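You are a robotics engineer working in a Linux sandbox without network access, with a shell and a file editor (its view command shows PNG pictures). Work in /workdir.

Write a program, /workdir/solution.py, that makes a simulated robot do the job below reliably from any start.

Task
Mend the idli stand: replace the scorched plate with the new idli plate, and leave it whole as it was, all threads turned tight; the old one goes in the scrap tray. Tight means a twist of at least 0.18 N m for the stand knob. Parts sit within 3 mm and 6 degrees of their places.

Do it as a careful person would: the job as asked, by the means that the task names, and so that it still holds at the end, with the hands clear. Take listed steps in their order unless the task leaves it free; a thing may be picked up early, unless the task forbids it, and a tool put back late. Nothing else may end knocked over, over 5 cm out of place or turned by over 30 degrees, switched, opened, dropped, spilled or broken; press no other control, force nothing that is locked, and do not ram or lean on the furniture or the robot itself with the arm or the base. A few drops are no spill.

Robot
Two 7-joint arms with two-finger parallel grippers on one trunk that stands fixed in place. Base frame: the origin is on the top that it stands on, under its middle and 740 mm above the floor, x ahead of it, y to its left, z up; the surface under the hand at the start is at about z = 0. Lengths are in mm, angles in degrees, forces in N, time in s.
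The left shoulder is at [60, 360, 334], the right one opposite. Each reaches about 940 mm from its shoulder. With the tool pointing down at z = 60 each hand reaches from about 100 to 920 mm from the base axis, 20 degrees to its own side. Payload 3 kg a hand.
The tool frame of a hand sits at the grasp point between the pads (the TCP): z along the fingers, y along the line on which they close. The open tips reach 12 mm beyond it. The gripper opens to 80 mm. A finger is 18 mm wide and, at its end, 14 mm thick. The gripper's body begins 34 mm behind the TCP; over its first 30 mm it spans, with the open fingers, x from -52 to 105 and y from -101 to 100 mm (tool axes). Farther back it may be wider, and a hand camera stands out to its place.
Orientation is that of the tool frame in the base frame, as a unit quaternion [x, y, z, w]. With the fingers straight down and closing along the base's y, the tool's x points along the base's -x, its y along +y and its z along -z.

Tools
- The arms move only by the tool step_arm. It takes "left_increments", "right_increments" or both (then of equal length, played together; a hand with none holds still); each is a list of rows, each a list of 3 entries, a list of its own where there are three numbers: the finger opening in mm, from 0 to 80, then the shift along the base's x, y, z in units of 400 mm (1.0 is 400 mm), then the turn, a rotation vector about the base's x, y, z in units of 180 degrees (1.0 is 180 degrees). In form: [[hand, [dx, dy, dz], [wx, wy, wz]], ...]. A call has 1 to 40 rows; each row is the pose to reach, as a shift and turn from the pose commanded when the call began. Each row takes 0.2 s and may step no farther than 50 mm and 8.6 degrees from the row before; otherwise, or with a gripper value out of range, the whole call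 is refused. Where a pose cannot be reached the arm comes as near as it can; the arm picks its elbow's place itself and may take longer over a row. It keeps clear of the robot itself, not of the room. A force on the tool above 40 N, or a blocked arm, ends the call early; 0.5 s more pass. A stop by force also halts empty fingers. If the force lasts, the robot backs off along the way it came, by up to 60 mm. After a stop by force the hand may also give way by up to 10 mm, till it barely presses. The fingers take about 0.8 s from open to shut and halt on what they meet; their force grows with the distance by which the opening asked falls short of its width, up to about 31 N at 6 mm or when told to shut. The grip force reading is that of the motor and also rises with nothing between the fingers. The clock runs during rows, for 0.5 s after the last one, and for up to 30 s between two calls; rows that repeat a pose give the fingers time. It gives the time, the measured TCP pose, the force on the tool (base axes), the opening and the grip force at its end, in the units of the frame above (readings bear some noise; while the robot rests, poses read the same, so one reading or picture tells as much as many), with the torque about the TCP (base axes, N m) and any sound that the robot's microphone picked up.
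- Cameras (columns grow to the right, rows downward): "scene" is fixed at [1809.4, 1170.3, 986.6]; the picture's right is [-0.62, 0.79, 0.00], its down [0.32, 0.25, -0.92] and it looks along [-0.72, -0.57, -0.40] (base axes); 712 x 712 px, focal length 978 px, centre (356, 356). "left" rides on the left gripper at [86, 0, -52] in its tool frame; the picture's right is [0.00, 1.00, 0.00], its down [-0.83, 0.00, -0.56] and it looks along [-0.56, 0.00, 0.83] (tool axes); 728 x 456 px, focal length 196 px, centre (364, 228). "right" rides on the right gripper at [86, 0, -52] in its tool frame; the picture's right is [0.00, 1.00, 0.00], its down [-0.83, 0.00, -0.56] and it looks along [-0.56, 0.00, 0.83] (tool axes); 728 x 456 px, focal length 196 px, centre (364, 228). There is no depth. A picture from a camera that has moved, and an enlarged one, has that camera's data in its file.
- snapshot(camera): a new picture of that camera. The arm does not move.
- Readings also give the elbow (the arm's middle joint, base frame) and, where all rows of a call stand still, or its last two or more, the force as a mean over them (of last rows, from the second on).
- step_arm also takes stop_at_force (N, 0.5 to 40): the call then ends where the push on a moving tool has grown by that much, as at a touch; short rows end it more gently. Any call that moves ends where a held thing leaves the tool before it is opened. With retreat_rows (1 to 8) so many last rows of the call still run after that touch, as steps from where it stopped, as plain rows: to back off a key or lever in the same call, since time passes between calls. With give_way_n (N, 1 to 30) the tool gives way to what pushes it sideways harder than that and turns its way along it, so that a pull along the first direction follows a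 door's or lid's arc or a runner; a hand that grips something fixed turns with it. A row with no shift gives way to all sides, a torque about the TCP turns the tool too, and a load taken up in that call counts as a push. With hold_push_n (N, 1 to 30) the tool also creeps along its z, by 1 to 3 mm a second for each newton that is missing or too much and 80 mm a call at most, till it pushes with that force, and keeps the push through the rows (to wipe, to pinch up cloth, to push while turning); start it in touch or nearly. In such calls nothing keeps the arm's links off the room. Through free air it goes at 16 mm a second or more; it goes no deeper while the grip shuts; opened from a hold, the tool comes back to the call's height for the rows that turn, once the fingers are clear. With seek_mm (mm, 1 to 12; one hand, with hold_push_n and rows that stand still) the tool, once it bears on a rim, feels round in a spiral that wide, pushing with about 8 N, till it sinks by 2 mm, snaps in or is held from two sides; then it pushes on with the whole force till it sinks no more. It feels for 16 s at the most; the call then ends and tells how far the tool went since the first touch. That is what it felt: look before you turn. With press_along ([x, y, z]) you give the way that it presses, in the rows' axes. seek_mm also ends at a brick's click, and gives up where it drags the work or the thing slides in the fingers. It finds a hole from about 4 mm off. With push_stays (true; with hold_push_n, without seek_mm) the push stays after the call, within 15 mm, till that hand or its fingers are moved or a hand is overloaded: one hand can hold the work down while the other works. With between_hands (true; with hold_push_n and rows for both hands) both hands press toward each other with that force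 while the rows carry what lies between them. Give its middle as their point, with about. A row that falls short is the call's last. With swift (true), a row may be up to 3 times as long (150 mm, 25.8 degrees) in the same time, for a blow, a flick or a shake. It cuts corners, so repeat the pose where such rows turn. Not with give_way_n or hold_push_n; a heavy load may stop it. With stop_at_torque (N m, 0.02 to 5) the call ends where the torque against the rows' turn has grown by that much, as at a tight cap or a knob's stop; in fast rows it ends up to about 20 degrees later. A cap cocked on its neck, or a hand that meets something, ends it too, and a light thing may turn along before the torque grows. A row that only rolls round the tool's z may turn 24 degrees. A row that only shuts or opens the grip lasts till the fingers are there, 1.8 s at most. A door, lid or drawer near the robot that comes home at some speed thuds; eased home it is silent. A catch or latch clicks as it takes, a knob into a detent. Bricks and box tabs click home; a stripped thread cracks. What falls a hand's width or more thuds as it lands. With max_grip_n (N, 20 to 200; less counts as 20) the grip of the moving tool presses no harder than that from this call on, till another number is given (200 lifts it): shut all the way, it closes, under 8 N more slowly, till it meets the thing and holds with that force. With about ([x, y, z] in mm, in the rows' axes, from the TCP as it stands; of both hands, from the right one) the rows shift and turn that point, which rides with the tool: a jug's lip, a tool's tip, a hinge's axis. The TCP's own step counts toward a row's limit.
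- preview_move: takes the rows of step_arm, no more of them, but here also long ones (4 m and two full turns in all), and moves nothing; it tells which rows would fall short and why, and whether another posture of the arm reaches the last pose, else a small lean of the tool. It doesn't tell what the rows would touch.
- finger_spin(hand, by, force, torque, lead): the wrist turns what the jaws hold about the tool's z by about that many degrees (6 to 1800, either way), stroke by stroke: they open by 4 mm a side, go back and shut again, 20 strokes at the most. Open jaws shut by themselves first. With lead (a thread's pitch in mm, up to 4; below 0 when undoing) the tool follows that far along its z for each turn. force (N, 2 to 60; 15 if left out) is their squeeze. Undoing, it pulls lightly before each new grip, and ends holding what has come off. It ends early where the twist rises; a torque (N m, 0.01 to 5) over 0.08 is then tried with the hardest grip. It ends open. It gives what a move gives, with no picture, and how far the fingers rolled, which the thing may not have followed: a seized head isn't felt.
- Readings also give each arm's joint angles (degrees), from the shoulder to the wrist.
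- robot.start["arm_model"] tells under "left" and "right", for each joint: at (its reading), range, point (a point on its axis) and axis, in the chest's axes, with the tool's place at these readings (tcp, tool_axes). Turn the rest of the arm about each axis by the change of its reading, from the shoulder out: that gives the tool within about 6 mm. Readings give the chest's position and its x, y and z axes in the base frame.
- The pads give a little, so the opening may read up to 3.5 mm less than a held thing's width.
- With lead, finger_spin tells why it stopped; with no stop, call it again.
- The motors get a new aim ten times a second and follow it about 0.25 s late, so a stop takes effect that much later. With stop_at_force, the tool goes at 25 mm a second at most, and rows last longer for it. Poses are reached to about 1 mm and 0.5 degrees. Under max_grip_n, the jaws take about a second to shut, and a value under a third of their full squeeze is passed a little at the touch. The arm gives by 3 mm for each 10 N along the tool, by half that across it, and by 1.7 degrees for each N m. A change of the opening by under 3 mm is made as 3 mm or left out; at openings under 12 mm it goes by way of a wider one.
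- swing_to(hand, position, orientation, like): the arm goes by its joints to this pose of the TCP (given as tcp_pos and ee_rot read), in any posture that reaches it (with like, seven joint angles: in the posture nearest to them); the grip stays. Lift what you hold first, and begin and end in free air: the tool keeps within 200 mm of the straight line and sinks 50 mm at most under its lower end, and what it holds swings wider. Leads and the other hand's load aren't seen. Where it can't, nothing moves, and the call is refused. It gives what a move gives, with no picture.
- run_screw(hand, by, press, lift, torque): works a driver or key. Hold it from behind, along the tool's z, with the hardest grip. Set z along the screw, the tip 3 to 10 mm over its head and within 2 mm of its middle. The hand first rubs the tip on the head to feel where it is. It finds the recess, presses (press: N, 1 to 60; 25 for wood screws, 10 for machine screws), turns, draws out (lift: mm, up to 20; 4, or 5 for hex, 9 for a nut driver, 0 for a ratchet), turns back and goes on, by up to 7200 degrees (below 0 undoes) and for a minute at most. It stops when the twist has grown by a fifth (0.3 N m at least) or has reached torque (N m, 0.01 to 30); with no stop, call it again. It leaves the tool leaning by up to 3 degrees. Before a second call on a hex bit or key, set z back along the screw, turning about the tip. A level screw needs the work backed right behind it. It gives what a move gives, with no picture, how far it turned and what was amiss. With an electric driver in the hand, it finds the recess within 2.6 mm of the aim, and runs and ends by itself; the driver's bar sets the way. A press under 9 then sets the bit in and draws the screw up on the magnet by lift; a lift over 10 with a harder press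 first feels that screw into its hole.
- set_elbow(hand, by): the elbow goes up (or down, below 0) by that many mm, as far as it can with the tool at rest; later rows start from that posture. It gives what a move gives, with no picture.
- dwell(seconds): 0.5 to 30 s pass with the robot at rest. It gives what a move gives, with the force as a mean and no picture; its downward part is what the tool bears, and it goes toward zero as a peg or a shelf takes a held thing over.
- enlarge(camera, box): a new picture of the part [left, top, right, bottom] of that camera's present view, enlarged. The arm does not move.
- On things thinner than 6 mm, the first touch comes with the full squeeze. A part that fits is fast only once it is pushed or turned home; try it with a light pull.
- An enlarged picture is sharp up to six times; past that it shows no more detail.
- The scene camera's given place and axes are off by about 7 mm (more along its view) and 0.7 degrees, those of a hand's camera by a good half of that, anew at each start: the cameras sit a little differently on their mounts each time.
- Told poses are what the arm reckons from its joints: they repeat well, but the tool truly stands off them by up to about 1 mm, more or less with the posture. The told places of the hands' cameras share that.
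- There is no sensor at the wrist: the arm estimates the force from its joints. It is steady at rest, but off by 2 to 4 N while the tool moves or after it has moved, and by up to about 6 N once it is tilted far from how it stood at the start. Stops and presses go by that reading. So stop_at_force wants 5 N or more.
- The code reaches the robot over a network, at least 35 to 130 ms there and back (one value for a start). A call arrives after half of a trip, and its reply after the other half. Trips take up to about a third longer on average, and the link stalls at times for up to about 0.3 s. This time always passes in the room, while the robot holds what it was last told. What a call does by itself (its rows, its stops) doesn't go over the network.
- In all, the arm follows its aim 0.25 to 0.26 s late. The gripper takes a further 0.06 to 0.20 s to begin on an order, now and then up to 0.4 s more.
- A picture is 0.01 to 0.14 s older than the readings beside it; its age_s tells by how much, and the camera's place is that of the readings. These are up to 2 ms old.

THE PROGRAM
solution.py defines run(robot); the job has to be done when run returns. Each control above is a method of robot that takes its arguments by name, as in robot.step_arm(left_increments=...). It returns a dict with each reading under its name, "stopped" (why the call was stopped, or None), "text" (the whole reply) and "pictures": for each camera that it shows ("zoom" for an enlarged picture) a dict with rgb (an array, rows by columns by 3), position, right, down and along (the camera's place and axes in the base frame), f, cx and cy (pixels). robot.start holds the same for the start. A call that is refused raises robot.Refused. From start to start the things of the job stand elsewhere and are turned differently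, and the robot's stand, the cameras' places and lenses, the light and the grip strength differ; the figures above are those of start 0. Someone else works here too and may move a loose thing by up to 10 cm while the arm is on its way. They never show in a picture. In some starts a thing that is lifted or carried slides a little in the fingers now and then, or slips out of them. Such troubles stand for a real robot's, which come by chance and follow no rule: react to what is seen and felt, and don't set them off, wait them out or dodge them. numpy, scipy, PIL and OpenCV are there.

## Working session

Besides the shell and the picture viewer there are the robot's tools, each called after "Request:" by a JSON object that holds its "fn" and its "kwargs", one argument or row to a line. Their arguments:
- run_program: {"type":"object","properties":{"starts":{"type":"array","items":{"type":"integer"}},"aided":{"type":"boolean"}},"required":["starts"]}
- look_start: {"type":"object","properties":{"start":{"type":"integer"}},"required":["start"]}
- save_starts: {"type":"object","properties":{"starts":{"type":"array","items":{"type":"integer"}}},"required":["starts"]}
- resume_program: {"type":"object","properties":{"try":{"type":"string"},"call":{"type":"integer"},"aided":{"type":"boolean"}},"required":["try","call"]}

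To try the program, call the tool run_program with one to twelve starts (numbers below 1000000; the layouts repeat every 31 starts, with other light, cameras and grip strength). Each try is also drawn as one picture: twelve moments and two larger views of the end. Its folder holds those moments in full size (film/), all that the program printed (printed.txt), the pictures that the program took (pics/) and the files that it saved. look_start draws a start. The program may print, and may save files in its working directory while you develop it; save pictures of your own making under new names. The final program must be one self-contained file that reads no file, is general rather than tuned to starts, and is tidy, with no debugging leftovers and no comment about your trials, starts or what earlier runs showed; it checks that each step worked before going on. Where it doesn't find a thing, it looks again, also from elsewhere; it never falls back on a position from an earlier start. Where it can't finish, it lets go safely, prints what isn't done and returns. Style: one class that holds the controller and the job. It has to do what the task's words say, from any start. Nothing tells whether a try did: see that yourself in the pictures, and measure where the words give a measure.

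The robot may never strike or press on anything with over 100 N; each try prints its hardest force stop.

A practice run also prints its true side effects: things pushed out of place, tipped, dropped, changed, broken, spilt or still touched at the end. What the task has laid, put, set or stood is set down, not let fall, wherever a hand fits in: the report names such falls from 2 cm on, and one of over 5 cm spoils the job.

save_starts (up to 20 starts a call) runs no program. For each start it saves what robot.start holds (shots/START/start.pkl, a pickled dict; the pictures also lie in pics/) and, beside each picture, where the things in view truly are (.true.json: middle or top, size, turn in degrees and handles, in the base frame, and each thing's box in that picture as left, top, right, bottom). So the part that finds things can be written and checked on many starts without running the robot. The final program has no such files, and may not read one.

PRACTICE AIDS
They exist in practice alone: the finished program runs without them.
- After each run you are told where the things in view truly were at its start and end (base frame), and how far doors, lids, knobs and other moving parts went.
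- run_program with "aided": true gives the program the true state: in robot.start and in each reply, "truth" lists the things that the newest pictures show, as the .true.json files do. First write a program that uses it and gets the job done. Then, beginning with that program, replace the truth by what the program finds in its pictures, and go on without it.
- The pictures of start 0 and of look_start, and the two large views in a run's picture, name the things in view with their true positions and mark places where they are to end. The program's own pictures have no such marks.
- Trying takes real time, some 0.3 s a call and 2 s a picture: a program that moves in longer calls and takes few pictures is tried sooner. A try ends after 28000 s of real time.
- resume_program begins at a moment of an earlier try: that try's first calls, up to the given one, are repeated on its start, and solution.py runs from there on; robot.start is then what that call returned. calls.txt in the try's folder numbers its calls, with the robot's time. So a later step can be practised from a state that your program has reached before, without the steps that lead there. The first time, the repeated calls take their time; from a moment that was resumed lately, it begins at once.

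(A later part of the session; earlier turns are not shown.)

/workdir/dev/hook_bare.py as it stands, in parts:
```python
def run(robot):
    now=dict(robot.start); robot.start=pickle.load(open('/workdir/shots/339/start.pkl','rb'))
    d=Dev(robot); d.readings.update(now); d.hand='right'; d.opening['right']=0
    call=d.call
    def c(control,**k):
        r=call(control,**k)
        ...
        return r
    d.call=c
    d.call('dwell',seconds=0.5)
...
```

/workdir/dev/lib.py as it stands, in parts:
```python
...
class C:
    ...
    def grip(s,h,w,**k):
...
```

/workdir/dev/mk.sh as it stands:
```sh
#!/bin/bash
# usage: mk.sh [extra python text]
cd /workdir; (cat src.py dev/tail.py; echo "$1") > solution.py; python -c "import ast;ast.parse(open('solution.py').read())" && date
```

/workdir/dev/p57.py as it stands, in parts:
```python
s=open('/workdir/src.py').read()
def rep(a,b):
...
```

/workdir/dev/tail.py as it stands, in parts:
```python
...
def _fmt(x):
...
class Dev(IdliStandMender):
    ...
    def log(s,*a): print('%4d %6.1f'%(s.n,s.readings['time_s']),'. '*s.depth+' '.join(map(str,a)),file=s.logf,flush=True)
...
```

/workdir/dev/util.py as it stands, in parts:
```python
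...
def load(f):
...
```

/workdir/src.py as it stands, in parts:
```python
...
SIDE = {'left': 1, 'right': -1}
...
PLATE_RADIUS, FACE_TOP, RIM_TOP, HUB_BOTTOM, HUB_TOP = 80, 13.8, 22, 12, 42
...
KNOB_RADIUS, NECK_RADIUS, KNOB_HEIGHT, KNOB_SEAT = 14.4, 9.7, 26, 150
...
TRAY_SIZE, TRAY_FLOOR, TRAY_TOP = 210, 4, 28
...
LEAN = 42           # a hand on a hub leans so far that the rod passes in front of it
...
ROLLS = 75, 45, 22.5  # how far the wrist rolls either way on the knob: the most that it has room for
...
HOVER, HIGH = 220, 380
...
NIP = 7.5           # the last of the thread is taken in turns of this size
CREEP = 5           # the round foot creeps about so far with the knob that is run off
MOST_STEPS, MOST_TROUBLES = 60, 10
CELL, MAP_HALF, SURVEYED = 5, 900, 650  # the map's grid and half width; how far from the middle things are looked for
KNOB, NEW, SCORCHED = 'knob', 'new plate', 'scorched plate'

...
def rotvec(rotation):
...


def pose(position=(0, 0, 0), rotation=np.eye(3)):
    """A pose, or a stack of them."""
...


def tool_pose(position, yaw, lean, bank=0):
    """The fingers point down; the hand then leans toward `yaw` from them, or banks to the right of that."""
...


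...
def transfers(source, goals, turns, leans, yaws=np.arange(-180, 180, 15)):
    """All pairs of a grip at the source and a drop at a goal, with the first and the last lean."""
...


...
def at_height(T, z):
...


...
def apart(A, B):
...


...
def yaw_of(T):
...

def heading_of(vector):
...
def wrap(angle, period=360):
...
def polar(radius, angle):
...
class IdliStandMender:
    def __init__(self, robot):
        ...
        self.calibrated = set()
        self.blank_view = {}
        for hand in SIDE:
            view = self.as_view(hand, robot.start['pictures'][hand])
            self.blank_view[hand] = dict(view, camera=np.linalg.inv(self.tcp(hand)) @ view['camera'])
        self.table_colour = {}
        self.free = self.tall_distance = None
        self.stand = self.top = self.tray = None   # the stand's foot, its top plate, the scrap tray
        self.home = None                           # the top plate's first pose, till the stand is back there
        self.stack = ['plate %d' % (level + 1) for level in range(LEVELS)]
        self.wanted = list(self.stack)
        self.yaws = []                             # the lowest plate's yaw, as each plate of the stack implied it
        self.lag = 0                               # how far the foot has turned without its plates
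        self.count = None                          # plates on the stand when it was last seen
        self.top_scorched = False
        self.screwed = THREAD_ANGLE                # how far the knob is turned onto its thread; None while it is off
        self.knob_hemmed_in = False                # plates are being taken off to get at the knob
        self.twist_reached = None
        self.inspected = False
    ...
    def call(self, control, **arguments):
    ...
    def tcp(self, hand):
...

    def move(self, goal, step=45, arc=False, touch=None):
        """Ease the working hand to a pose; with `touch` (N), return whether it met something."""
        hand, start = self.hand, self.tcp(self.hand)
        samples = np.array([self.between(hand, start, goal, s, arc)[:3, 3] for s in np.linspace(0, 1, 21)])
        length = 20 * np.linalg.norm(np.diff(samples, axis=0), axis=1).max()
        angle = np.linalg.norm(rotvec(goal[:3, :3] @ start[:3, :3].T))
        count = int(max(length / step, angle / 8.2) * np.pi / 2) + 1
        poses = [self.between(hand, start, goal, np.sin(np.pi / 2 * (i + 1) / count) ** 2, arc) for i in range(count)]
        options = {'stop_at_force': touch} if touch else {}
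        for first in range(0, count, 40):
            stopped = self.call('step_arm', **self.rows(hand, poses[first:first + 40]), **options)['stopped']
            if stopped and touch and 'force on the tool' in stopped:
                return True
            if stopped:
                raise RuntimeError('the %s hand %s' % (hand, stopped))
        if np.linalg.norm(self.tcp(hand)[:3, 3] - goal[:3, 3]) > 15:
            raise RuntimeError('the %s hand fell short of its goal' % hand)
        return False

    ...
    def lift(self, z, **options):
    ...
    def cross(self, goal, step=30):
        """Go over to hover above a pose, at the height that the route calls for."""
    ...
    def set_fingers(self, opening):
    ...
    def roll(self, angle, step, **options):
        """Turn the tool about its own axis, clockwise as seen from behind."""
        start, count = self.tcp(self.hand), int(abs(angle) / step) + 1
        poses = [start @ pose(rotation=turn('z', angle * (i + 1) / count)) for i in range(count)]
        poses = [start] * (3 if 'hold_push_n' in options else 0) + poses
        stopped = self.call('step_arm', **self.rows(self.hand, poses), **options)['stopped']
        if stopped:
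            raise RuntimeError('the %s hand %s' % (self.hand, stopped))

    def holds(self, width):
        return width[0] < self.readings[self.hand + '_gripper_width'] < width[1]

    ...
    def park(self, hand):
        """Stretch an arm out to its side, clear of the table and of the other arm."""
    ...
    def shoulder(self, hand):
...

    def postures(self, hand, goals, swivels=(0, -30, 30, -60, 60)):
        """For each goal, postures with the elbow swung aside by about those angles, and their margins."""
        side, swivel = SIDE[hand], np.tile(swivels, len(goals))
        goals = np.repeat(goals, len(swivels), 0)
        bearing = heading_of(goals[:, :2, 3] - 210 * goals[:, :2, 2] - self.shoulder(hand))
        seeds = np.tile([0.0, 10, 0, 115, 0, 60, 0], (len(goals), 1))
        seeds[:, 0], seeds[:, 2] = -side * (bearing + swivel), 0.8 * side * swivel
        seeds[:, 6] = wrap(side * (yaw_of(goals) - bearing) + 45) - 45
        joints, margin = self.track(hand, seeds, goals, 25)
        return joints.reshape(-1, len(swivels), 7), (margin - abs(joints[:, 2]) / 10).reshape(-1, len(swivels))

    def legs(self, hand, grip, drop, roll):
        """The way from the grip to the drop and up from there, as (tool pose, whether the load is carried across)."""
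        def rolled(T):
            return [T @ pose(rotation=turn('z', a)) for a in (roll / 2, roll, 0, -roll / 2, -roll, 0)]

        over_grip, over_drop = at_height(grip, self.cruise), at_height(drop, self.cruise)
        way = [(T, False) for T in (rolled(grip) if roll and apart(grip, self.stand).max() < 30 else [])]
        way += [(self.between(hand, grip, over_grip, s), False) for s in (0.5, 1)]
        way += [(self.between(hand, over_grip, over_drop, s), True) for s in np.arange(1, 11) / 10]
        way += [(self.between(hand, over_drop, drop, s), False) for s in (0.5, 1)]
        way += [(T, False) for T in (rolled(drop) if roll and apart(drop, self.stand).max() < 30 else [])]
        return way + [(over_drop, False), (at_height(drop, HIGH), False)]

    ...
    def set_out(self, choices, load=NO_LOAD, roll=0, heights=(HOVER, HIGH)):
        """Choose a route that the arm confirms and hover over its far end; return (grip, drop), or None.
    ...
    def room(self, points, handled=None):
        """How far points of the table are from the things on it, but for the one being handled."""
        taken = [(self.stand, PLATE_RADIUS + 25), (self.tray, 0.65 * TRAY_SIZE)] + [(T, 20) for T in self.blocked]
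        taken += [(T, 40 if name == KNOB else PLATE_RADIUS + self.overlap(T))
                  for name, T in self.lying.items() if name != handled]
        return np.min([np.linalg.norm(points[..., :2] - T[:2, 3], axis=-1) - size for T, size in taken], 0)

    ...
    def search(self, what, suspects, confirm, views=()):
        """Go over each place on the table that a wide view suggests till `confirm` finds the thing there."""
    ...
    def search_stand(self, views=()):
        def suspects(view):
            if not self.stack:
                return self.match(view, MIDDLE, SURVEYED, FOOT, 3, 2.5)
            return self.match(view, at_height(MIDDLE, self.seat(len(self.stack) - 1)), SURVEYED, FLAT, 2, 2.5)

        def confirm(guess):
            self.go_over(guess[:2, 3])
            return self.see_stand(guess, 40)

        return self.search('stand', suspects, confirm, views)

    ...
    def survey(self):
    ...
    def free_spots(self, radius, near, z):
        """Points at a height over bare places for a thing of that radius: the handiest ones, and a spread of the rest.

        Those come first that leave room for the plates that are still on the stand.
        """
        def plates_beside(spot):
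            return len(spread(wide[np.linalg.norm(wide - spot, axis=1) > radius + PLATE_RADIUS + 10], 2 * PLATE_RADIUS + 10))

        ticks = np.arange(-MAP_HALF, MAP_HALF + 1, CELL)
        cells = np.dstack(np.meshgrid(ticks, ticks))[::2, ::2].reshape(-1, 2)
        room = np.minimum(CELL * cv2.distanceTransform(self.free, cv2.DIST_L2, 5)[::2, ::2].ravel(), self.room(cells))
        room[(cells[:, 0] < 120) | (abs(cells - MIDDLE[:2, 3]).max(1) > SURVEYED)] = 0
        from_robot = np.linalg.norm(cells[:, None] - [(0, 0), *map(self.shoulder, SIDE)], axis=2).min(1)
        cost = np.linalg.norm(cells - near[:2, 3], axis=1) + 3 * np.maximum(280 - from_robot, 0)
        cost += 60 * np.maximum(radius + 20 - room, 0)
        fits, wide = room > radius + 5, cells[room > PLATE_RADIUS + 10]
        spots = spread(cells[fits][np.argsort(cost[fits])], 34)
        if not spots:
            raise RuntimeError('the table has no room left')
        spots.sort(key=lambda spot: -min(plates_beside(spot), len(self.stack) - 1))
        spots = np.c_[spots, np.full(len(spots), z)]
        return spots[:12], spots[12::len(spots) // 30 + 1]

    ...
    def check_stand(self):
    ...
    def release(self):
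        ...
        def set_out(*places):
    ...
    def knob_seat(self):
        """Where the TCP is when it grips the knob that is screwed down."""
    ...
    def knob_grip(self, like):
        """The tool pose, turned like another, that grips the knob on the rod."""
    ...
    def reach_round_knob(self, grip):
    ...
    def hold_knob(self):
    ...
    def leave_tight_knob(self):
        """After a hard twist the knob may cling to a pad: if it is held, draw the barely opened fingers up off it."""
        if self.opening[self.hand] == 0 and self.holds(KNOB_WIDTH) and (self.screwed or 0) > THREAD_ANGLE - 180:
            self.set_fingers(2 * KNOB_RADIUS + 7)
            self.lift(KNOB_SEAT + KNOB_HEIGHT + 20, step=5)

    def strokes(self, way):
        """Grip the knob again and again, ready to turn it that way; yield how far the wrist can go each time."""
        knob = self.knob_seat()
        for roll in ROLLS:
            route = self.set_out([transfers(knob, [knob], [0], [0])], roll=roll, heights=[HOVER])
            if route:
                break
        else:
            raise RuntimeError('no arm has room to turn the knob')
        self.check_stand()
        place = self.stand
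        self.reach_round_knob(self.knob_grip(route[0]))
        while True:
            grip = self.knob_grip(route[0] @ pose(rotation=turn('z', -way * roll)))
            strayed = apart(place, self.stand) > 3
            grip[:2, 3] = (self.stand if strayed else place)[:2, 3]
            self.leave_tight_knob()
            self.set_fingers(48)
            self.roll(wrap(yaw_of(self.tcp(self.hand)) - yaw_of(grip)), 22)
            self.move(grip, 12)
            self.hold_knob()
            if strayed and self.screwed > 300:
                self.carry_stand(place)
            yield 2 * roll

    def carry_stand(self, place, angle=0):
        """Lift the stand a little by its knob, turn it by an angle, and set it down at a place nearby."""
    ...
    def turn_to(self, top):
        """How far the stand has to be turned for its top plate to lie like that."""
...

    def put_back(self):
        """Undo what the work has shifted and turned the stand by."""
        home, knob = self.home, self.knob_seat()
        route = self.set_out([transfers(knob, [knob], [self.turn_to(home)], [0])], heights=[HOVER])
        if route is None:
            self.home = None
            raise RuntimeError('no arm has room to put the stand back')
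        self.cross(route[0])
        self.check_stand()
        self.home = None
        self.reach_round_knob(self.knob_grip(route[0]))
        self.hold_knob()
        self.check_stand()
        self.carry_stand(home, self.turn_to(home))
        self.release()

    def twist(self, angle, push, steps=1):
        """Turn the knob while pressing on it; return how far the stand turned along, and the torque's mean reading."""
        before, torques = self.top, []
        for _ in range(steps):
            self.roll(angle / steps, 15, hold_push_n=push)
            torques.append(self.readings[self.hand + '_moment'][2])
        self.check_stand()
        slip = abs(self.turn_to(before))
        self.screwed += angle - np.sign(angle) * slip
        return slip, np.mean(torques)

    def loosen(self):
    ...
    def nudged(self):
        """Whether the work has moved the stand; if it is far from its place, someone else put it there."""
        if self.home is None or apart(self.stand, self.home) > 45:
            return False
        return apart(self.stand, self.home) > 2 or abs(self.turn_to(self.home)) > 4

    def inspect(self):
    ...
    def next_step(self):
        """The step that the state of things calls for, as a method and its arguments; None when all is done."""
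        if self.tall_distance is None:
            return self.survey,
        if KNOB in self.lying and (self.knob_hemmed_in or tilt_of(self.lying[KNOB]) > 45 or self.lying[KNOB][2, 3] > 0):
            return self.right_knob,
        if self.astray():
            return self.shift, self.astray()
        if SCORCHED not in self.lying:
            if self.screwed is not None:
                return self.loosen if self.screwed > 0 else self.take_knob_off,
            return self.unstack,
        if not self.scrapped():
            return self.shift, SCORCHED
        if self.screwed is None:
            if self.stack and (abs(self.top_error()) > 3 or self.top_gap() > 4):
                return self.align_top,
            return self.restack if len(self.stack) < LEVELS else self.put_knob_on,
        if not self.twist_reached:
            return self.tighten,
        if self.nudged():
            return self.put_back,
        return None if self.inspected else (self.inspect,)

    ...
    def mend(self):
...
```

```bash
cd /workdir && cp src.py dev/src_v15.py && cat > dev/p58.py <<'E'
s=open('/workdir/src.py').read()
def rep(a,b):
    global s
    assert s.count(a)==1,(s.count(a),a)
    s=s.replace(a,b)
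rep('''    def move(self, goal, step=45, arc=False, touch=None):
''','''    def move(self, goal, step=45, arc=False, touch=None, slack=15):
''')
rep('''- goal[:3, 3]) > 15:
            raise RuntimeError('the %s hand fell short of its goal' % hand)''','''- goal[:3, 3]) > slack:
            raise RuntimeError('the %s hand fell short of its goal' % hand)''')
rep('''        """Turn the tool about its own axis, clockwise as seen from behind."""
''','''        """Turn the tool about its own axis, clockwise as seen from behind; return how far it got."""
''')
rep('''            raise RuntimeError('the %s hand %s' % (self.hand, stopped))

    def holds''','''            raise RuntimeError('the %s hand %s' % (self.hand, stopped))
        return rotvec(start[:3, :3].T @ self.tcp(self.hand)[:3, :3])[2]

    def holds''')
rep('''        over_grip, over_drop = at_height(grip, self.cruise), at_height(drop, self.cruise)
''','''        over_grip, over_drop = at_height(grip, self.cruise), at_height(drop, self.cruise)
        crept = pose((*polar(roll / 10, heading_of(self.shoulder(hand) * (1, -1) - self.stand[:2, 3])), roll / 10)) @ drop
''')
rep('''        way += [(T, False) for T in (rolled(drop) if roll''','''        way += [(T, False) for T in (rolled(crept) if roll''')
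rep('''        """The way from the grip to the drop and up from there, as (tool pose, whether the load is carried across)."""
''','''        """The way from the grip to the drop and up from there, as (tool pose, whether the load is carried across).

        The rolls on the knob allow for the stand's creeping toward the other arm.
        """
''')
rep('''            self.lift(KNOB_SEAT + KNOB_HEIGHT + 20, step=5)
''','''            self.lift(KNOB_SEAT + KNOB_HEIGHT + 20, step=5, slack=30)
''')
rep('''            self.roll(wrap(yaw_of(self.tcp(self.hand)) - yaw_of(grip)), 22)
            self.move(grip, 12)
''','''            if self.tcp(self.hand)[2, 3] > grip[2, 3] + 5:
                self.lift(grip[2, 3], step=12)
            back = wrap(yaw_of(self.tcp(self.hand)) - yaw_of(grip))
            if abs(self.roll(back, 22) - back) > 8:
                raise RuntimeError('the %s hand has no room to roll back' % self.hand)
            self.move(grip)
''')
rep('''        before, torques = self.top, []
        for _ in range(steps):
            self.roll(angle / steps, 15, hold_push_n=push)
            torques.append(self.readings[self.hand + '_moment'][2])
        self.check_stand()
        slip = abs(self.turn_to(before))
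        self.screwed += angle - np.sign(angle) * slip
        return slip, np.mean(torques)
''','''        before, turned, torques = self.top, 0, []
        for _ in range(steps):
            turned += self.roll(angle / steps, 15, hold_push_n=push)
            torques.append(self.readings[self.hand + '_moment'][2])
        self.screwed += turned
        self.check_stand()
        slip = abs(self.turn_to(before))
        self.screwed -= np.sign(angle) * slip
        if abs(turned - angle) > 6:
            raise RuntimeError('the %s hand has no room to turn the knob' % self.hand)
        return slip, np.mean(torques)
''')
open('/workdir/src.py','w').write(s)
E
python dev/p58.py && awk 'length>128' src.py | wc -l; cat > dev/hook_map.py <<'E'
def HOOK(d):
    d.call=lambda control,**k: IdliStandMender.call(d,control,**k)
    d.set_fingers(80); d.move(tool_pose((300,180,230),-105,0))
    for xy in ((249,239),(245,275),(230,290),(260,320),(190,230)):
        d.stand=pose((*xy,0)); knob=d.knob_seat(); d.log('=====',xy)
        for roll in ROLLS:
            n=d.n; route=d.set_out([transfers(knob, [knob], [0], [0])], roll=roll, heights=[HOVER])
            print(xy,roll,d.hand,route and _fmt(route[0]),d.n-n,'calls',np.round(d.readings[d.hand+'_joint angles']).astype(int))
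            if route: break
E
dev/mk.sh "$(cat dev/hook_bare.py dev/hook_map.py)"
```

```text
0
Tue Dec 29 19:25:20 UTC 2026
```

Request:
{"fn": "resume_program", "kwargs": {
  "try": "069_start339",
  "call": 98,
  "aided": true
}}

```text
start 339: the program ran to its end; ended at 391 s after 278 calls; force stops 0; side effects: none; picture: runs/073_start339/film.png
truly, at the start (base frame, mm): idli stand foot middle [249.0, 239.0, 82.0], turned -38.0 degrees; idli plate middle [226.0, 408.0, 21.0], turned -71.0 degrees; idli plate middle [250.0, 240.0, 69.0], turned 22.0 degrees; idli plate middle [249.0, 240.0, 99.0], turned -38.0 degrees; idli plate middle [250.0, 240.0, 129.0], turned 22.0 degrees; stand knob middle [249.0, 239.0, 163.0], turned -38.0 degrees; scorched plate middle [249.0, 239.0, 39.0], turned -38.0 degrees; scrap top [255.0, -83.0, 4.0], turned -62.0 degrees; idli stand leaflet middle [607.0, 179.0, 133.0], turned -86.0 degrees
truly, at the end (base frame, mm): idli stand foot middle [252.0, 243.0, 82.0], turned -34.0 degrees; idli plate middle [226.0, 408.0, 21.0], turned -71.0 degrees; idli plate middle [252.0, 243.0, 69.0], turned 26.0 degrees; idli plate middle [252.0, 244.0, 99.0], turned -34.0 degrees; idli plate middle [252.0, 244.0, 129.0], turned 26.0 degrees; stand knob middle [252.0, 243.0, 163.0], turned 111.0 degrees; scorched plate middle [252.0, 243.0, 39.0], turned -34.0 degrees; scrap tray middle [255.0, -83.0, 14.0], turned -62.0 degrees; idli stand leaflet middle [607.0, 179.0, 133.0], turned -86.0 degrees
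W dwell <251.7 243.0 167.5 y-105.0 t178.5> [  52   27   22  109  -14   45 -174] [167.0, -174.1, 581.0] [3.5, -7.3, 23.8] 28.5 []
(249, 239) 75 right <249.0 239.0 167.0 y-180.0 t180.0> 6 calls [  69   20    3  108   -1   52 -106]
(245, 275) 75 right None 38 calls [ 13 -20   0 118   0  82  13]
(245, 275) 45 right <245.0 275.0 167.0 y150.0 t180.0> 7 calls [ 74  26   0  99   0  55 -76]
(230, 290) 75 right None 8 calls [ 53  24  28  82 -11  77 -39]
(230, 290) 45 right None 12 calls [  72   21    4   82   -2   76 -104]
(230, 290) 22.5 right None 21 calls [ 13 -20   0 118   0  82  13]
(260, 320) 75 right None 32 calls [ 53  33  30  69 -16  82 -84]
(260, 320) 45 right None 36 calls [ 44  37  46  68 -26  84  41]
(260, 320) 22.5 right None 33 calls [  53   32   30   70  -16   82 -144]
(190, 230) 75 right None 24 calls [ 99   9 -23 101   4  71 -60]
(190, 230) 45 right None 27 calls [  76    8    2  101    0   71 -162]
(190, 230) 22.5 right <190.0 230.0 167.0 y75.0 t180.0> 31 calls [ 77  17   0 114   0  50   3]
```

```bash
cd /workdir && cp src.py solution.py && grep -E "=====|PREVIEW" $(ls -d runs/*_start339 | tail -1)/log.txt | sed -E 's/ +/ /g; s/would fall short//; s/the arm would meet//; s/another posture.*//; s/degrees//; s/PREVIEW//; s/hand//' | cut -d' ' -f4- | cut -c1-120 | awk '/=====/{n=0} n++<12'
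```

```text
===== (249, 239)
===== (245, 275)
 right  : row 3, 4, 7, 8, 27, 28 (row 3:  the other arm; short by 39.0 mm and 0.0 ; 
 right  : row 3, 4, 7, 8 (row 3:  the other arm; short by 39.0 mm and 0.0 ; 
 right  : row 4, 5, 7, 24, 25 (row 4:  the other arm; short by 0.0 mm and 37.0 ; 
 right  : row 4, 5, 7 (row 4:  the other arm; short by 0.0 mm and 37.0 ; 
 right  : row 2, 3, 4, 5, 6, 7, 11, 12, 13, 14, 15, 16, 17, 18, 19, 20, 21, 24, 25, 26 (row 2:  the other arm; short by 
 right  : row 2, 3, 4, 5, 6, 7, 11, 12, 13, 14 (row 2:  the other arm; short by 33.0 mm and 0.0 ; no clear posture reach
 right  : row 2, 3, 4, 5, 6, 7, 8, 9, 10, 11, 12, 13, 14, 15, 16, 17, 18, 19, 20, 21, 22, 23, 24, 25, 26, 27 (row 2:  th
 right  : row 2, 3, 4, 5, 6, 7, 8, 9, 10, 11, 12, 13, 14 (row 2:  the other arm; short by 126.0 mm and 0.0 ; no clear po
 right  : row 2, 3, 4, 5, 6, 7, 8, 9, 10, 11, 12, 13, 14, 15, 16, 17, 18, 19, 20, 21, 22, 23, 24, 25, 26, 27, 28, 29 (ro
 right  : row 2, 3, 4, 5, 6, 7, 8, 9, 10, 11, 12, 13, 14 (row 2:  the other arm; short by 149.0 mm and 0.0 ; no clear po
 right  : row 3, 4, 7, 8, 27, 28 (row 3:  the other arm; short by 17.0 mm and 0.0 ; 
===== (230, 290)
 right  : row 2, 3, 4, 5, 6, 7, 8, 9, 10, 11, 12, 13, 14, 15, 16, 17, 18, 19, 20, 21, 22, 23, 24, 25, 26, 27, 28, 29 (ro
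 right  : row 2, 3, 4, 5, 6, 7, 8, 9, 10, 11, 12, 13, 14 (row 2:  the other arm; short by 140.0 mm and 0.0 ; no clear po
 right  : row 2, 3, 4, 5, 6, 7, 8, 9, 10, 11, 12, 13, 14, 15, 16, 17, 18, 19, 20, 21, 22, 23, 24, 25, 26, 27, 28, 29 (ro
 right  : row 2, 3, 4, 5, 6, 7, 8, 9, 10, 11, 12, 13, 14 (row 2:  the other arm; short by 141.0 mm and 0.0 ; no clear po
 right  : row 2, 3, 4, 5, 6, 7, 8, 9, 10, 11, 12, 13, 14, 15, 16, 17, 18, 19, 20, 21, 22, 23, 24, 25, 26, 27, 28, 29 (ro
 right  : row 2, 3, 4, 5, 6, 7, 8, 9, 10, 11, 12, 13, 14 (row 2:  the other arm; short by 143.0 mm and 0.0 ; no clear po
 right  : row 2, 3, 4, 5, 6, 7, 8, 9, 10, 11, 12, 13, 14, 15, 16, 17, 18, 19, 20, 21, 22, 23, 24, 25, 26, 27, 28, 29 (ro
 right  : row 2, 3, 4, 5, 6, 7, 8, 9, 10, 11, 12, 13, 14 (row 2:  the other arm; short by 140.0 mm and 0.0 ; no clear po
 right  : row 2, 3, 4, 5, 6, 7, 8, 9, 10, 11, 12, 13, 14, 15, 16, 17, 18, 19, 20, 21, 22, 23, 24, 25, 26, 27, 28, 29 (ro
 right  : row 2, 3, 4, 5, 6, 7, 8, 9, 10, 11, 12, 13, 14 (row 2:  the other arm; short by 143.0 mm and 0.0 ; no clear po
 right  : row 2, 3, 4, 5, 6, 7, 8, 9, 10, 11, 12, 13, 14, 15, 16, 17, 18, 19, 20, 21, 22, 23, 24, 25, 26, 27, 28, 29 (ro
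===== (260, 320)
 right  : row 2, 3, 4, 5, 6, 7, 8, 9, 27, 28 (row 2:  the other arm; short by 90.0 mm and 0.0 ; 
 right  : row 2, 3, 4, 5, 6, 7, 8, 9 (row 2:  the other arm; short by 90.0 mm and 0.0 ; 
 right  : row 2, 3, 4, 5, 6, 7, 8, 9, 10, 11, 12, 13, 14, 15, 16, 17, 18, 19, 20, 21, 22, 23, 24, 25, 26, 27, 28, 29 (ro
 right  : row 2, 3, 4, 5, 6, 7, 8, 9, 10, 11, 12, 13, 14 (row 2:  the other arm; short by 115.0 mm and 0.0 ; 
 right  : row 2, 3, 4, 5, 6, 7, 8, 9, 10, 11, 12, 13, 14, 15, 16, 17, 18, 19, 20, 21, 22, 23, 24, 25, 26, 27, 28, 29 (ro
 right  : row 2, 3, 4, 5, 6, 7, 8, 9, 10, 11, 12, 13, 14 (row 2:  the other arm; short by 113.0 mm and 0.0 ; 
 right  : row 2, 3, 4, 5, 6, 7, 8, 9, 10, 11, 12, 13, 14, 15, 16, 17, 18, 19, 20, 21, 22, 23, 24, 25, 26, 27, 28, 29 (ro
 right  : row 2, 3, 4, 5, 6, 7, 8, 9, 10, 11, 12, 13, 14 (row 2:  the other arm; short by 95.0 mm and 0.0 ; no clear pos
 right  : row 2, 3, 4, 5, 6, 7, 8, 9, 10, 11, 12, 13, 14, 15, 16, 17, 18, 19, 20, 21, 22, 23, 24, 27, 28 (row 2:  the ot
 right  : row 2, 3, 4, 5, 6, 7, 8, 9, 10, 11, 12, 13, 14 (row 2:  the other arm; short by 136.0 mm and 0.0 ; no clear po
 right  : row 2, 3, 4, 5, 6, 7, 8, 9, 10, 11, 12, 13, 14, 15, 16, 17, 18, 19, 20, 21, 22, 23, 24, 25, 26, 27, 28, 29 (ro
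===== (190, 230)
 right  : row 2, 3, 4, 5, 6, 7, 8, 9, 10, 11, 12, 13, 14, 15, 16, 17, 18, 19, 20, 21, 22, 23, 24, 25, 26, 27, 28, 29 (ro
 right  : row 2, 3, 4, 5, 6, 7, 8, 9, 10, 11, 12, 13, 14 (row 2:  the other arm; short by 149.0 mm and 0.0 ; no clear po
 right  : row 2, 3, 4, 5, 6, 7, 8, 9, 10, 11, 12, 13, 14, 15, 16, 17, 18, 19, 20, 21, 22, 23, 24, 25, 26, 27, 28, 29 (ro
 right  : row 2, 3, 4, 5, 6, 7, 8, 9, 10, 11, 12, 13, 14 (row 2:  the other arm; short by 138.0 mm and 0.0 ; no clear po
 right  : row 2, 3, 4, 5, 6, 7, 8, 9, 10, 11, 12, 13, 14, 15, 16, 17, 18, 19, 20, 21, 22, 23, 24, 25, 26, 27, 28, 29 (ro
 right  : row 2, 3, 4, 5, 6, 7, 8, 9, 10, 11, 12, 13, 14 (row 2:  the other arm; short by 111.0 mm and 0.0 ; 
 right  : row 2, 3, 4, 5, 6, 7, 8, 9, 10, 11, 12, 13, 14, 15, 16, 17, 18, 19, 20, 21, 22, 23, 24, 25, 26, 27, 28, 29 (ro
 right  : row 2, 3, 4, 5, 6, 7, 8, 9, 10, 11, 12, 13, 14 (row 2:  the other arm; short by 113.0 mm and 0.0 ; 
 right  : row 2, 3, 4, 5, 6, 7, 8, 9, 10, 11, 12, 13, 14, 15, 16, 17, 18, 19, 20, 21, 22, 23, 24, 25, 26, 27, 28, 29 (ro
 right  : row 2, 3, 4, 5, 6, 7, 8, 9, 10, 11, 12, 13, 14 (row 2:  the other arm; short by 114.0 mm and 0.0 ; 
 right  : row 2, 3, 4, 5, 6, 7, 8, 9, 10, 11, 12, 13, 14, 15, 16, 17, 18, 19, 20, 21, 22, 23, 24, 25, 26, 27, 28, 29 (ro
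```

```bash
cd /workdir && grep -c "" runs/0[3-6]*/printed.txt | wc -l; grep "stand is not as" runs/*/printed.txt | sed 's/runs.//; s/.printed.txt//; s/: the stand is not as it was left//' | tr '\n' ';'; echo; cat runs/*/printed.txt | sed -E 's/[0-9]+/N/g' | grep -E "moved|not where" | sort | uniq -c | sort -rn; python - <<'E'
import json,glob,numpy as np
out=[]
for s in range(31):
    for f in glob.glob(f'shots/{s}/pics/000_*.true.json'):
        t=json.load(open(f)); t=t if isinstance(t,list) else t.get('things',t)
        k=[x for x in t if 'knob' in x['name'] or 'foot' in x['name']]
        if k:
            p=np.array((k[0].get('centre') or k[0].get('middle'))[:2]); out.append((int(min(np.hypot(*(p-(60,360))),np.hypot(*(p-(60,-360))))),s,p.astype(int).tolist())); break
print(sorted(out)[:10])
E
```

```text
170
046_start139:restack;051_start230:loosen;051_start230:put back;054_start230:loosen;061_start323:loosen;061_start323:put back;061_start329:put back;062_start323:loosen;062_start323:put back;064_start329:put back;
     16 restack: the plate N is not where it was
     11 put knob on: the knob is not where it was
      7 restack: the new plate is not where it was
      6 right knob: the knob has been moved
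      2 shift: the new plate is not where it was
      2 restack: the plate N has been moved
      2 restack: the new plate has been moved
      2 put knob on: the knob has been moved
      1 Refused: it found no way there; nothing moved
[(188, 4, [132, -186]), (189, 30, [64, 171]), (206, 6, [157, 178]), (219, 26, [158, 164]), (223, 29, [249, 240]), (224, 18, [226, -209]), (236, 9, [163, 147]), (239, 27, [225, 187]), (243, 19, [177, 146]), (262, 1, [258, 187])]
```

```bash
cd /workdir && cp src.py dev/src_v16.py && cat > dev/p59.py <<'E'
s=open('/workdir/src.py').read()
def rep(a,b):
    global s
    assert s.count(a)==1,(s.count(a),a)
    s=s.replace(a,b)
rep("KNOB, NEW, SCORCHED = 'knob', 'new plate', 'scorched plate'","STAND, KNOB, NEW, SCORCHED = 'stand', 'knob', 'new plate', 'scorched plate'")
rep("return self.search('stand', suspects, confirm, views)","return self.search(STAND, suspects, confirm, views)")
rep('''        taken = [(self.stand, PLATE_RADIUS + 25), (self.tray, 0.65 * TRAY_SIZE)] + [(T, 20) for T in self.blocked]
''','''        taken = [(self.tray, 0.65 * TRAY_SIZE)] + [(T, 20) for T in self.blocked]
        taken += [] if handled == STAND else [(self.stand, PLATE_RADIUS + 25)]
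''')
rep('''    def postures(self, hand''','''    def from_robot(self, spots):
        """How far spots of the table are from the trunk or the nearer shoulder."""
        return np.linalg.norm(spots[:, None] - [(0, 0), *map(self.shoulder, SIDE)], axis=2).min(1)

    def postures(self, hand''')
rep('''        from_robot = np.linalg.norm(cells[:, None] - [(0, 0), *map(self.shoulder, SIDE)], axis=2).min(1)
''','')
rep("3 * np.maximum(280 - from_robot, 0)","3 * np.maximum(280 - self.from_robot(cells), 0)")
rep('''        else:
            raise RuntimeError('no arm has room to turn the knob')
''','''        else:
            return self.make_room()
''')
rep("if strayed and self.screwed > 300:","if strayed and self.screwed > BEARING_ANGLE:")
rep('''CREEP = 5 ''','''BEARING_ANGLE = 300  # screwed on so far, the knob bears the stand
CREEP = 5 ''')
a=s.index('    def put_back(self):'); b=s.index('    def twist(self')
s=s[:a]+'''    def move_stand(self, place, angle=0):
        """Go to the stand and carry it to a place nearby; the hand leans if it has no room upright."""
        knob = self.knob_seat()
        choices = [transfers(knob, [(*place[:2, 3], knob[2])], [angle], [lean]) for lean in (0, LEAN)]
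        route = self.set_out(choices, heights=[HOVER])
        if route is None:
            raise RuntimeError('no arm has room to move the stand')
        self.cross(route[0])
        self.check_stand()
        self.reach_round_knob(self.knob_grip(route[0]))
        self.hold_knob()
        self.check_stand()
        self.carry_stand(place, angle)
        self.release()

    def make_room(self):
        """Move the stand a little away from the robot, and no nearer to another thing, so that the knob can be turned."""
        if self.screwed < BEARING_ANGLE or apart(self.stand, self.home) > 35:
            raise RuntimeError('no arm has room to turn the knob')
        spots = self.stand[:2, 3] + polar(45, np.arange(0, 360, 15))
        clear = self.room(spots, STAND) >= min(self.room(self.stand[:2, 3], STAND), PLATE_RADIUS)
        self.move_stand(pose((*spots[(clear * self.from_robot(spots)).argmax()], 0)))

    def put_back(self):
        """Undo what the work has shifted and turned the stand by."""
        self.put_backs += 1
        self.move_stand(self.home, self.turn_to(self.home))

'''+s[b:]
rep('''        """Whether the work has moved the stand; if it is far from its place, someone else put it there."""
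        if self.home is None or apart(self.stand, self.home) > 45:
            return False
        return apart(self.stand, self.home) > 2 or abs(self.turn_to(self.home)) > 4
''','''        return apart(self.stand, self.home) > 2.5 or abs(self.turn_to(self.home)) > 4
''')
rep("        if self.nudged():\n","        if self.nudged() and self.put_backs < 2:\n")
rep('''        self.home = None                           # the top plate's first pose, till the stand is back there
''','''        self.home = None                           # the top plate's first pose
        self.put_backs = 0                         # tries at taking the stand back there
''')
open('/workdir/src.py','w').write(s)
E
python dev/p59.py && awk 'length>128' src.py | wc -l; cat > dev/hook_cramp.py <<'E'
def HOOK(d):
    d.survey()
    d.move_stand(pose((262,305,0) if d.stand[0,3]>300 else (228,283,0)))
    for h in SIDE: d.park(h)
    d.log('=========== cramped',_fmt(d.top)); print('cramped at',_fmt(d.top))
    keep={k:d.__dict__[k] for k in ('robot','logf','n','readings','opening','blank_view')}
    IdliStandMender.__init__(d,d.robot); d.__dict__.update(keep)
    d.mend()
E
dev/mk.sh "$(cat dev/hook_cramp.py)"
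```

```text
0
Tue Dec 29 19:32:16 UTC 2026
```

Request:
{"fn": "run_program", "kwargs": {
  "starts": [332,337],
  "aided": true
}}

```text
start 332: the program ran to its end; ended at 1519 s after 1092 calls; force stops 0; side effects: none; picture: runs/074_start332/film.png
truly, at the start (base frame, mm): idli stand foot middle [391.0, 388.0, 82.0], turned -61.0 degrees; idli plate middle [260.0, 457.0, 21.0], turned -78.0 degrees; idli plate middle [391.0, 388.0, 69.0], turned -1.0 degrees; idli plate middle [391.0, 389.0, 99.0], turned -61.0 degrees; idli plate middle [391.0, 389.0, 129.0], turned -1.0 degrees; stand knob middle [391.0, 388.0, 163.0], turned -61.0 degrees; scorched plate middle [391.0, 388.0, 39.0], turned -61.0 degrees; scrap top [344.0, -3.0, 4.0], turned -93.0 degrees; idli stand leaflet middle [656.0, 236.0, 133.0], turned -82.0 degrees; scrap tray middle [344.0, -3.0, 14.0], turned -93.0 degrees
truly, at the end (base frame, mm): idli stand foot middle [263.0, 307.0, 82.0], turned -59.0 degrees; idli plate middle [263.0, 307.0, 39.0], turned -59.0 degrees; idli plate middle [264.0, 306.0, 69.0], turned 0.0 degrees; idli plate middle [264.0, 307.0, 99.0], turned -60.0 degrees; idli plate middle [264.0, 307.0, 129.0], turned 0.0 degrees; stand knob middle [263.0, 307.0, 163.0], turned 76.0 degrees; scorched plate middle [344.0, -2.0, 25.0], turned -59.0 degrees; scrap top [344.0, -3.0, 4.0], turned -94.0 degrees
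cramped at <262.4 304.6 108.4 y28.7 t0.3>
Done: the stand is mended, its knob tightened with about 0.37 N m.

start 337: the program ran to its end; ended at 1667 s after 1127 calls; force stops 0; side effects: none; picture: runs/074_start337/film.png
truly, at the start (base frame, mm): idli stand foot middle [225.0, 187.0, 82.0], turned -98.0 degrees; idli plate middle [315.0, 406.0, 21.0], turned -75.0 degrees; idli plate middle [225.0, 187.0, 69.0], turned -38.0 degrees; idli plate middle [225.0, 187.0, 99.0], turned -98.0 degrees; idli plate middle [226.0, 187.0, 129.0], turned -38.0 degrees; stand knob middle [225.0, 187.0, 163.0], turned -98.0 degrees; scorched plate middle [225.0, 187.0, 39.0], turned -98.0 degrees; scrap top [268.0, -116.0, 4.0], turned -95.0 degrees; idli stand leaflet middle [632.0, 131.0, 133.0], turned -103.0 degrees
truly, at the end (base frame, mm): idli stand foot middle [229.0, 282.0, 82.0], turned -98.0 degrees; idli plate middle [229.0, 282.0, 39.0], turned -97.0 degrees; idli plate middle [230.0, 282.0, 69.0], turned -38.0 degrees; idli plate middle [230.0, 283.0, 99.0], turned -97.0 degrees; idli plate middle [230.0, 282.0, 129.0], turned -38.0 degrees; stand knob middle [229.0, 282.0, 163.0], turned 8.0 degrees; scorched plate middle [269.0, -116.0, 25.0], turned -78.0 degrees; scrap top [268.0, -116.0, 4.0], turned -95.0 degrees
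cramped at <228.2 283.1 108.3 y-8.4 t0.2>
Done: the stand is mended, its knob tightened with about 0.37 N m.
```

```bash
cd /workdir && cp src.py solution.py && for r in $(ls -d runs/*_start33[27] | tail -2); do echo $r; grep -A400 "cramped" $r/log.txt | grep -E "^ *[0-9]+ +[0-9.]+ (>|\. set_out|\. !|!)" | sed -E 's/ +/ /g' | cut -c1-130 | head -40; done
```

```text
runs/074_start332
 107 187.5 > survey
 177 311.4 > loosen
 216 359.2 . set_out r -> None [ 10 -20 2 118 1 82 12]
 223 366.7 . set_out r -> (<263.0 305.2 167.0 y165.0 t180.0>,<263.0 305.2 167.0 y165.0 t180.0>) [ 39 40 44 88 -30 63 -75]
 401 590.8 > take_knob_off
 407 599.0 . set_out r -> (<263.0 304.7 167.0 y165.0 t180.0>,<430.0 270.0 17.0 y165.0 t180.0>) [ 31 47 42 77 -31 68 -90]
 434 636.2 > unstack
 443 655.6 . set_out l -> (<262.3 304.5 150.0 y-15.0 t138.0>,<370.0 620.0 39.0 y-15.0 t138.0>) [-37 3 9 133 -28 79 -28]
 471 699.0 > unstack
 477 707.3 . set_out l -> (<262.0 305.9 120.0 y-0.0 t138.0>,<190.0 650.0 39.0 y-0.0 t138.0>) [-51 -13 2 152 -31 74 -31]
 505 754.1 > unstack
 511 765.6 . set_out l -> (<261.6 305.8 90.0 y-15.0 t138.0>,<320.0 -240.0 39.0 y-15.0 t138.0>) [ 62 47 -7 66 32 101 38]
 540 819.1 > unstack
 546 827.3 . set_out l -> (<262.0 305.1 60.0 y-15.0 t138.0>,<340.6 -0.7 43.0 y-15.0 t138.0>) [ 30 15 14 116 16 86 24]
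 574 875.3 > restack
 580 882.7 . set_out l -> (<258.0 456.9 42.5 y-15.0 t138.0>,<261.6 305.3 63.0 y5.8 t138.0>) [ -3 -23 10 160 11 85 6]
 615 924.1 > restack
 621 931.3 . set_out l -> (<320.1 -240.2 42.1 y-15.0 t138.0>,<261.1 305.6 93.0 y-14.5 t138.0>) [ 29 -22 -14 159 -3 85 4]
 660 985.8 > restack
 666 993.2 . set_out l -> (<190.0 650.2 42.1 y-15.0 t138.0>,<261.9 305.0 123.0 y-27.2 t138.0>) [-13 -26 34 159 5 85 -16]
 704 1041.3 > restack
 710 1048.0 . set_out l -> (<368.7 620.8 42.2 y-30.0 t138.0>,<261.8 305.4 153.0 y-26.2 t138.0>) [ 4 -23 16 159 0 84 -10]
 748 1093.6 > put_knob_on
 757 1112.9 . set_out r -> (<428.0 269.4 17.0 y30.0 t180.0>,<261.8 305.8 167.0 y120.0 t180.0>) [ 57 34 20 89 -13 59 -40]
 795 1157.5 > tighten
 833 1195.8 . set_out r -> None [ 12 -20 1 118 0 82 13]
 840 1204.1 . set_out r -> (<262.0 304.9 167.0 y165.0 t180.0>,<262.0 304.9 167.0 y165.0 t180.0>) [ 39 41 44 88 -30 64 -75]
1051 1469.2 > put_back
1057 1476.0 . set_out r -> (<264.8 304.7 167.0 y-180.0 t180.0>,<263.0 305.2 167.0 y-174.5 t180.0>) [ 38 41 45 88 -31 63 -95]
1080 1498.7 > inspect
runs/074_start337
 146 250.7 > survey
 222 397.4 > loosen
 243 422.5 . set_out r -> None [ 52 22 29 85 -11 76 -98]
 264 436.8 . set_out r -> None [ 13 -20 0 118 0 82 13]
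 297 456.0 . set_out r -> None [ 13 -20 0 118 0 82 13]
 342 519.2 . set_out l -> (<228.9 283.0 167.0 y-30.0 t138.0>,<267.9 260.5 167.0 y-30.0 t138.0>) [ 26 -18 2 155 -1 84 -2]
 365 547.3 > loosen
 374 568.2 . set_out r -> (<268.2 260.3 167.0 y120.0 t180.0>,<268.2 260.3 167.0 y120.0 t180.0>) [ 48 27 26 101 -14 55 -40]
 485 735.0 > take_knob_off
 491 743.7 . set_out r -> (<271.8 264.5 167.0 y165.0 t180.0>,<390.0 140.0 17.0 y165.0 t180.0>) [ 30 18 28 114 -11 50 -101]
 518 784.0 > unstack
 527 804.7 . set_out l -> (<271.7 264.4 150.0 y-30.0 t138.0>,<230.0 590.0 39.0 y-0.0 t138.0>) [-36 -15 -2 153 -25 78 -24]
 555 849.7 > unstack
 561 859.8 . set_out l -> (<271.2 263.9 120.0 y-30.0 t138.0>,<430.0 570.0 39.0 y-30.0 t138.0>) [-22 5 6 131 -30 78 -31]
 588 907.8 > unstack
 597 928.9 . set_out r -> (<271.3 264.2 90.0 y-0.0 t138.0>,<150.0 90.0 39.0 y30.0 t138.0>) [ 56 13 13 120 22 82 30]
 625 973.8 > unstack
 631 981.6 . set_out r -> (<271.9 264.0 60.0 y30.0 t138.0>,<269.2 -118.7 43.0 y30.0 t138.0>) [ 49 -4 -5 140 9 84 9]
 659 1031.3 > restack
 668 1051.1 . set_out l -> (<315.5 406.5 42.0 y-0.0 t138.0>,<271.6 264.1 63.0 y-4.2 t138.0>) [ 4 -19 14 156 12 85 5]
 706 1098.0 > restack
 712 1106.3 . set_out l -> (<150.8 91.1 42.2 y-15.0 t138.0>,<273.2 264.2 93.0 y-44.8 t138.0>) [ 40 -18 -8 156 -11 84 -7]
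 747 1151.4 > restack
 753 1159.2 . set_out l -> (<431.3 570.7 42.1 y-30.0 t138.0>,<275.0 264.7 123.0 y-31.7 t138.0>) [ 10 -18 17 154 0 84 -8]
 790 1208.5 > restack
 796 1215.9 . set_out l -> (<230.4 592.0 42.2 y-0.0 t138.0>,<275.8 265.6 153.0 y-29.5 t138.0>) [ -4 -19 30 154 4 84 -10]
 834 1263.2 > put_knob_on
 843 1284.2 . set_out r -> (<389.0 139.4 17.0 y105.0 t180.0>,<276.3 266.1 167.0 y-165.0 t180.0>) [ 54 27 19 99 -10 55 -118]
 885 1336.5 > tighten
 891 1345.0 . set_out r -> (<277.1 266.5 167.0 y120.0 t180.0>,<277.1 266.5 167.0 y120.0 t180.0>) [ 49 28 25 99 -14 56 -40]
1052 1573.4 > put_back
1091 1618.8 . set_out l -> (<278.7 268.6 167.0 y-30.0 t138.0>,<228.9 283.0 167.0 y-55.2 t138.0>) [ 31 -29 6 165 -10 84 -15]
1115 1648.8 > inspect
```

```bash
cd /workdir && cmp src.py solution.py && cp src.py dev/src_v17.py
```

```text
(no output)
```

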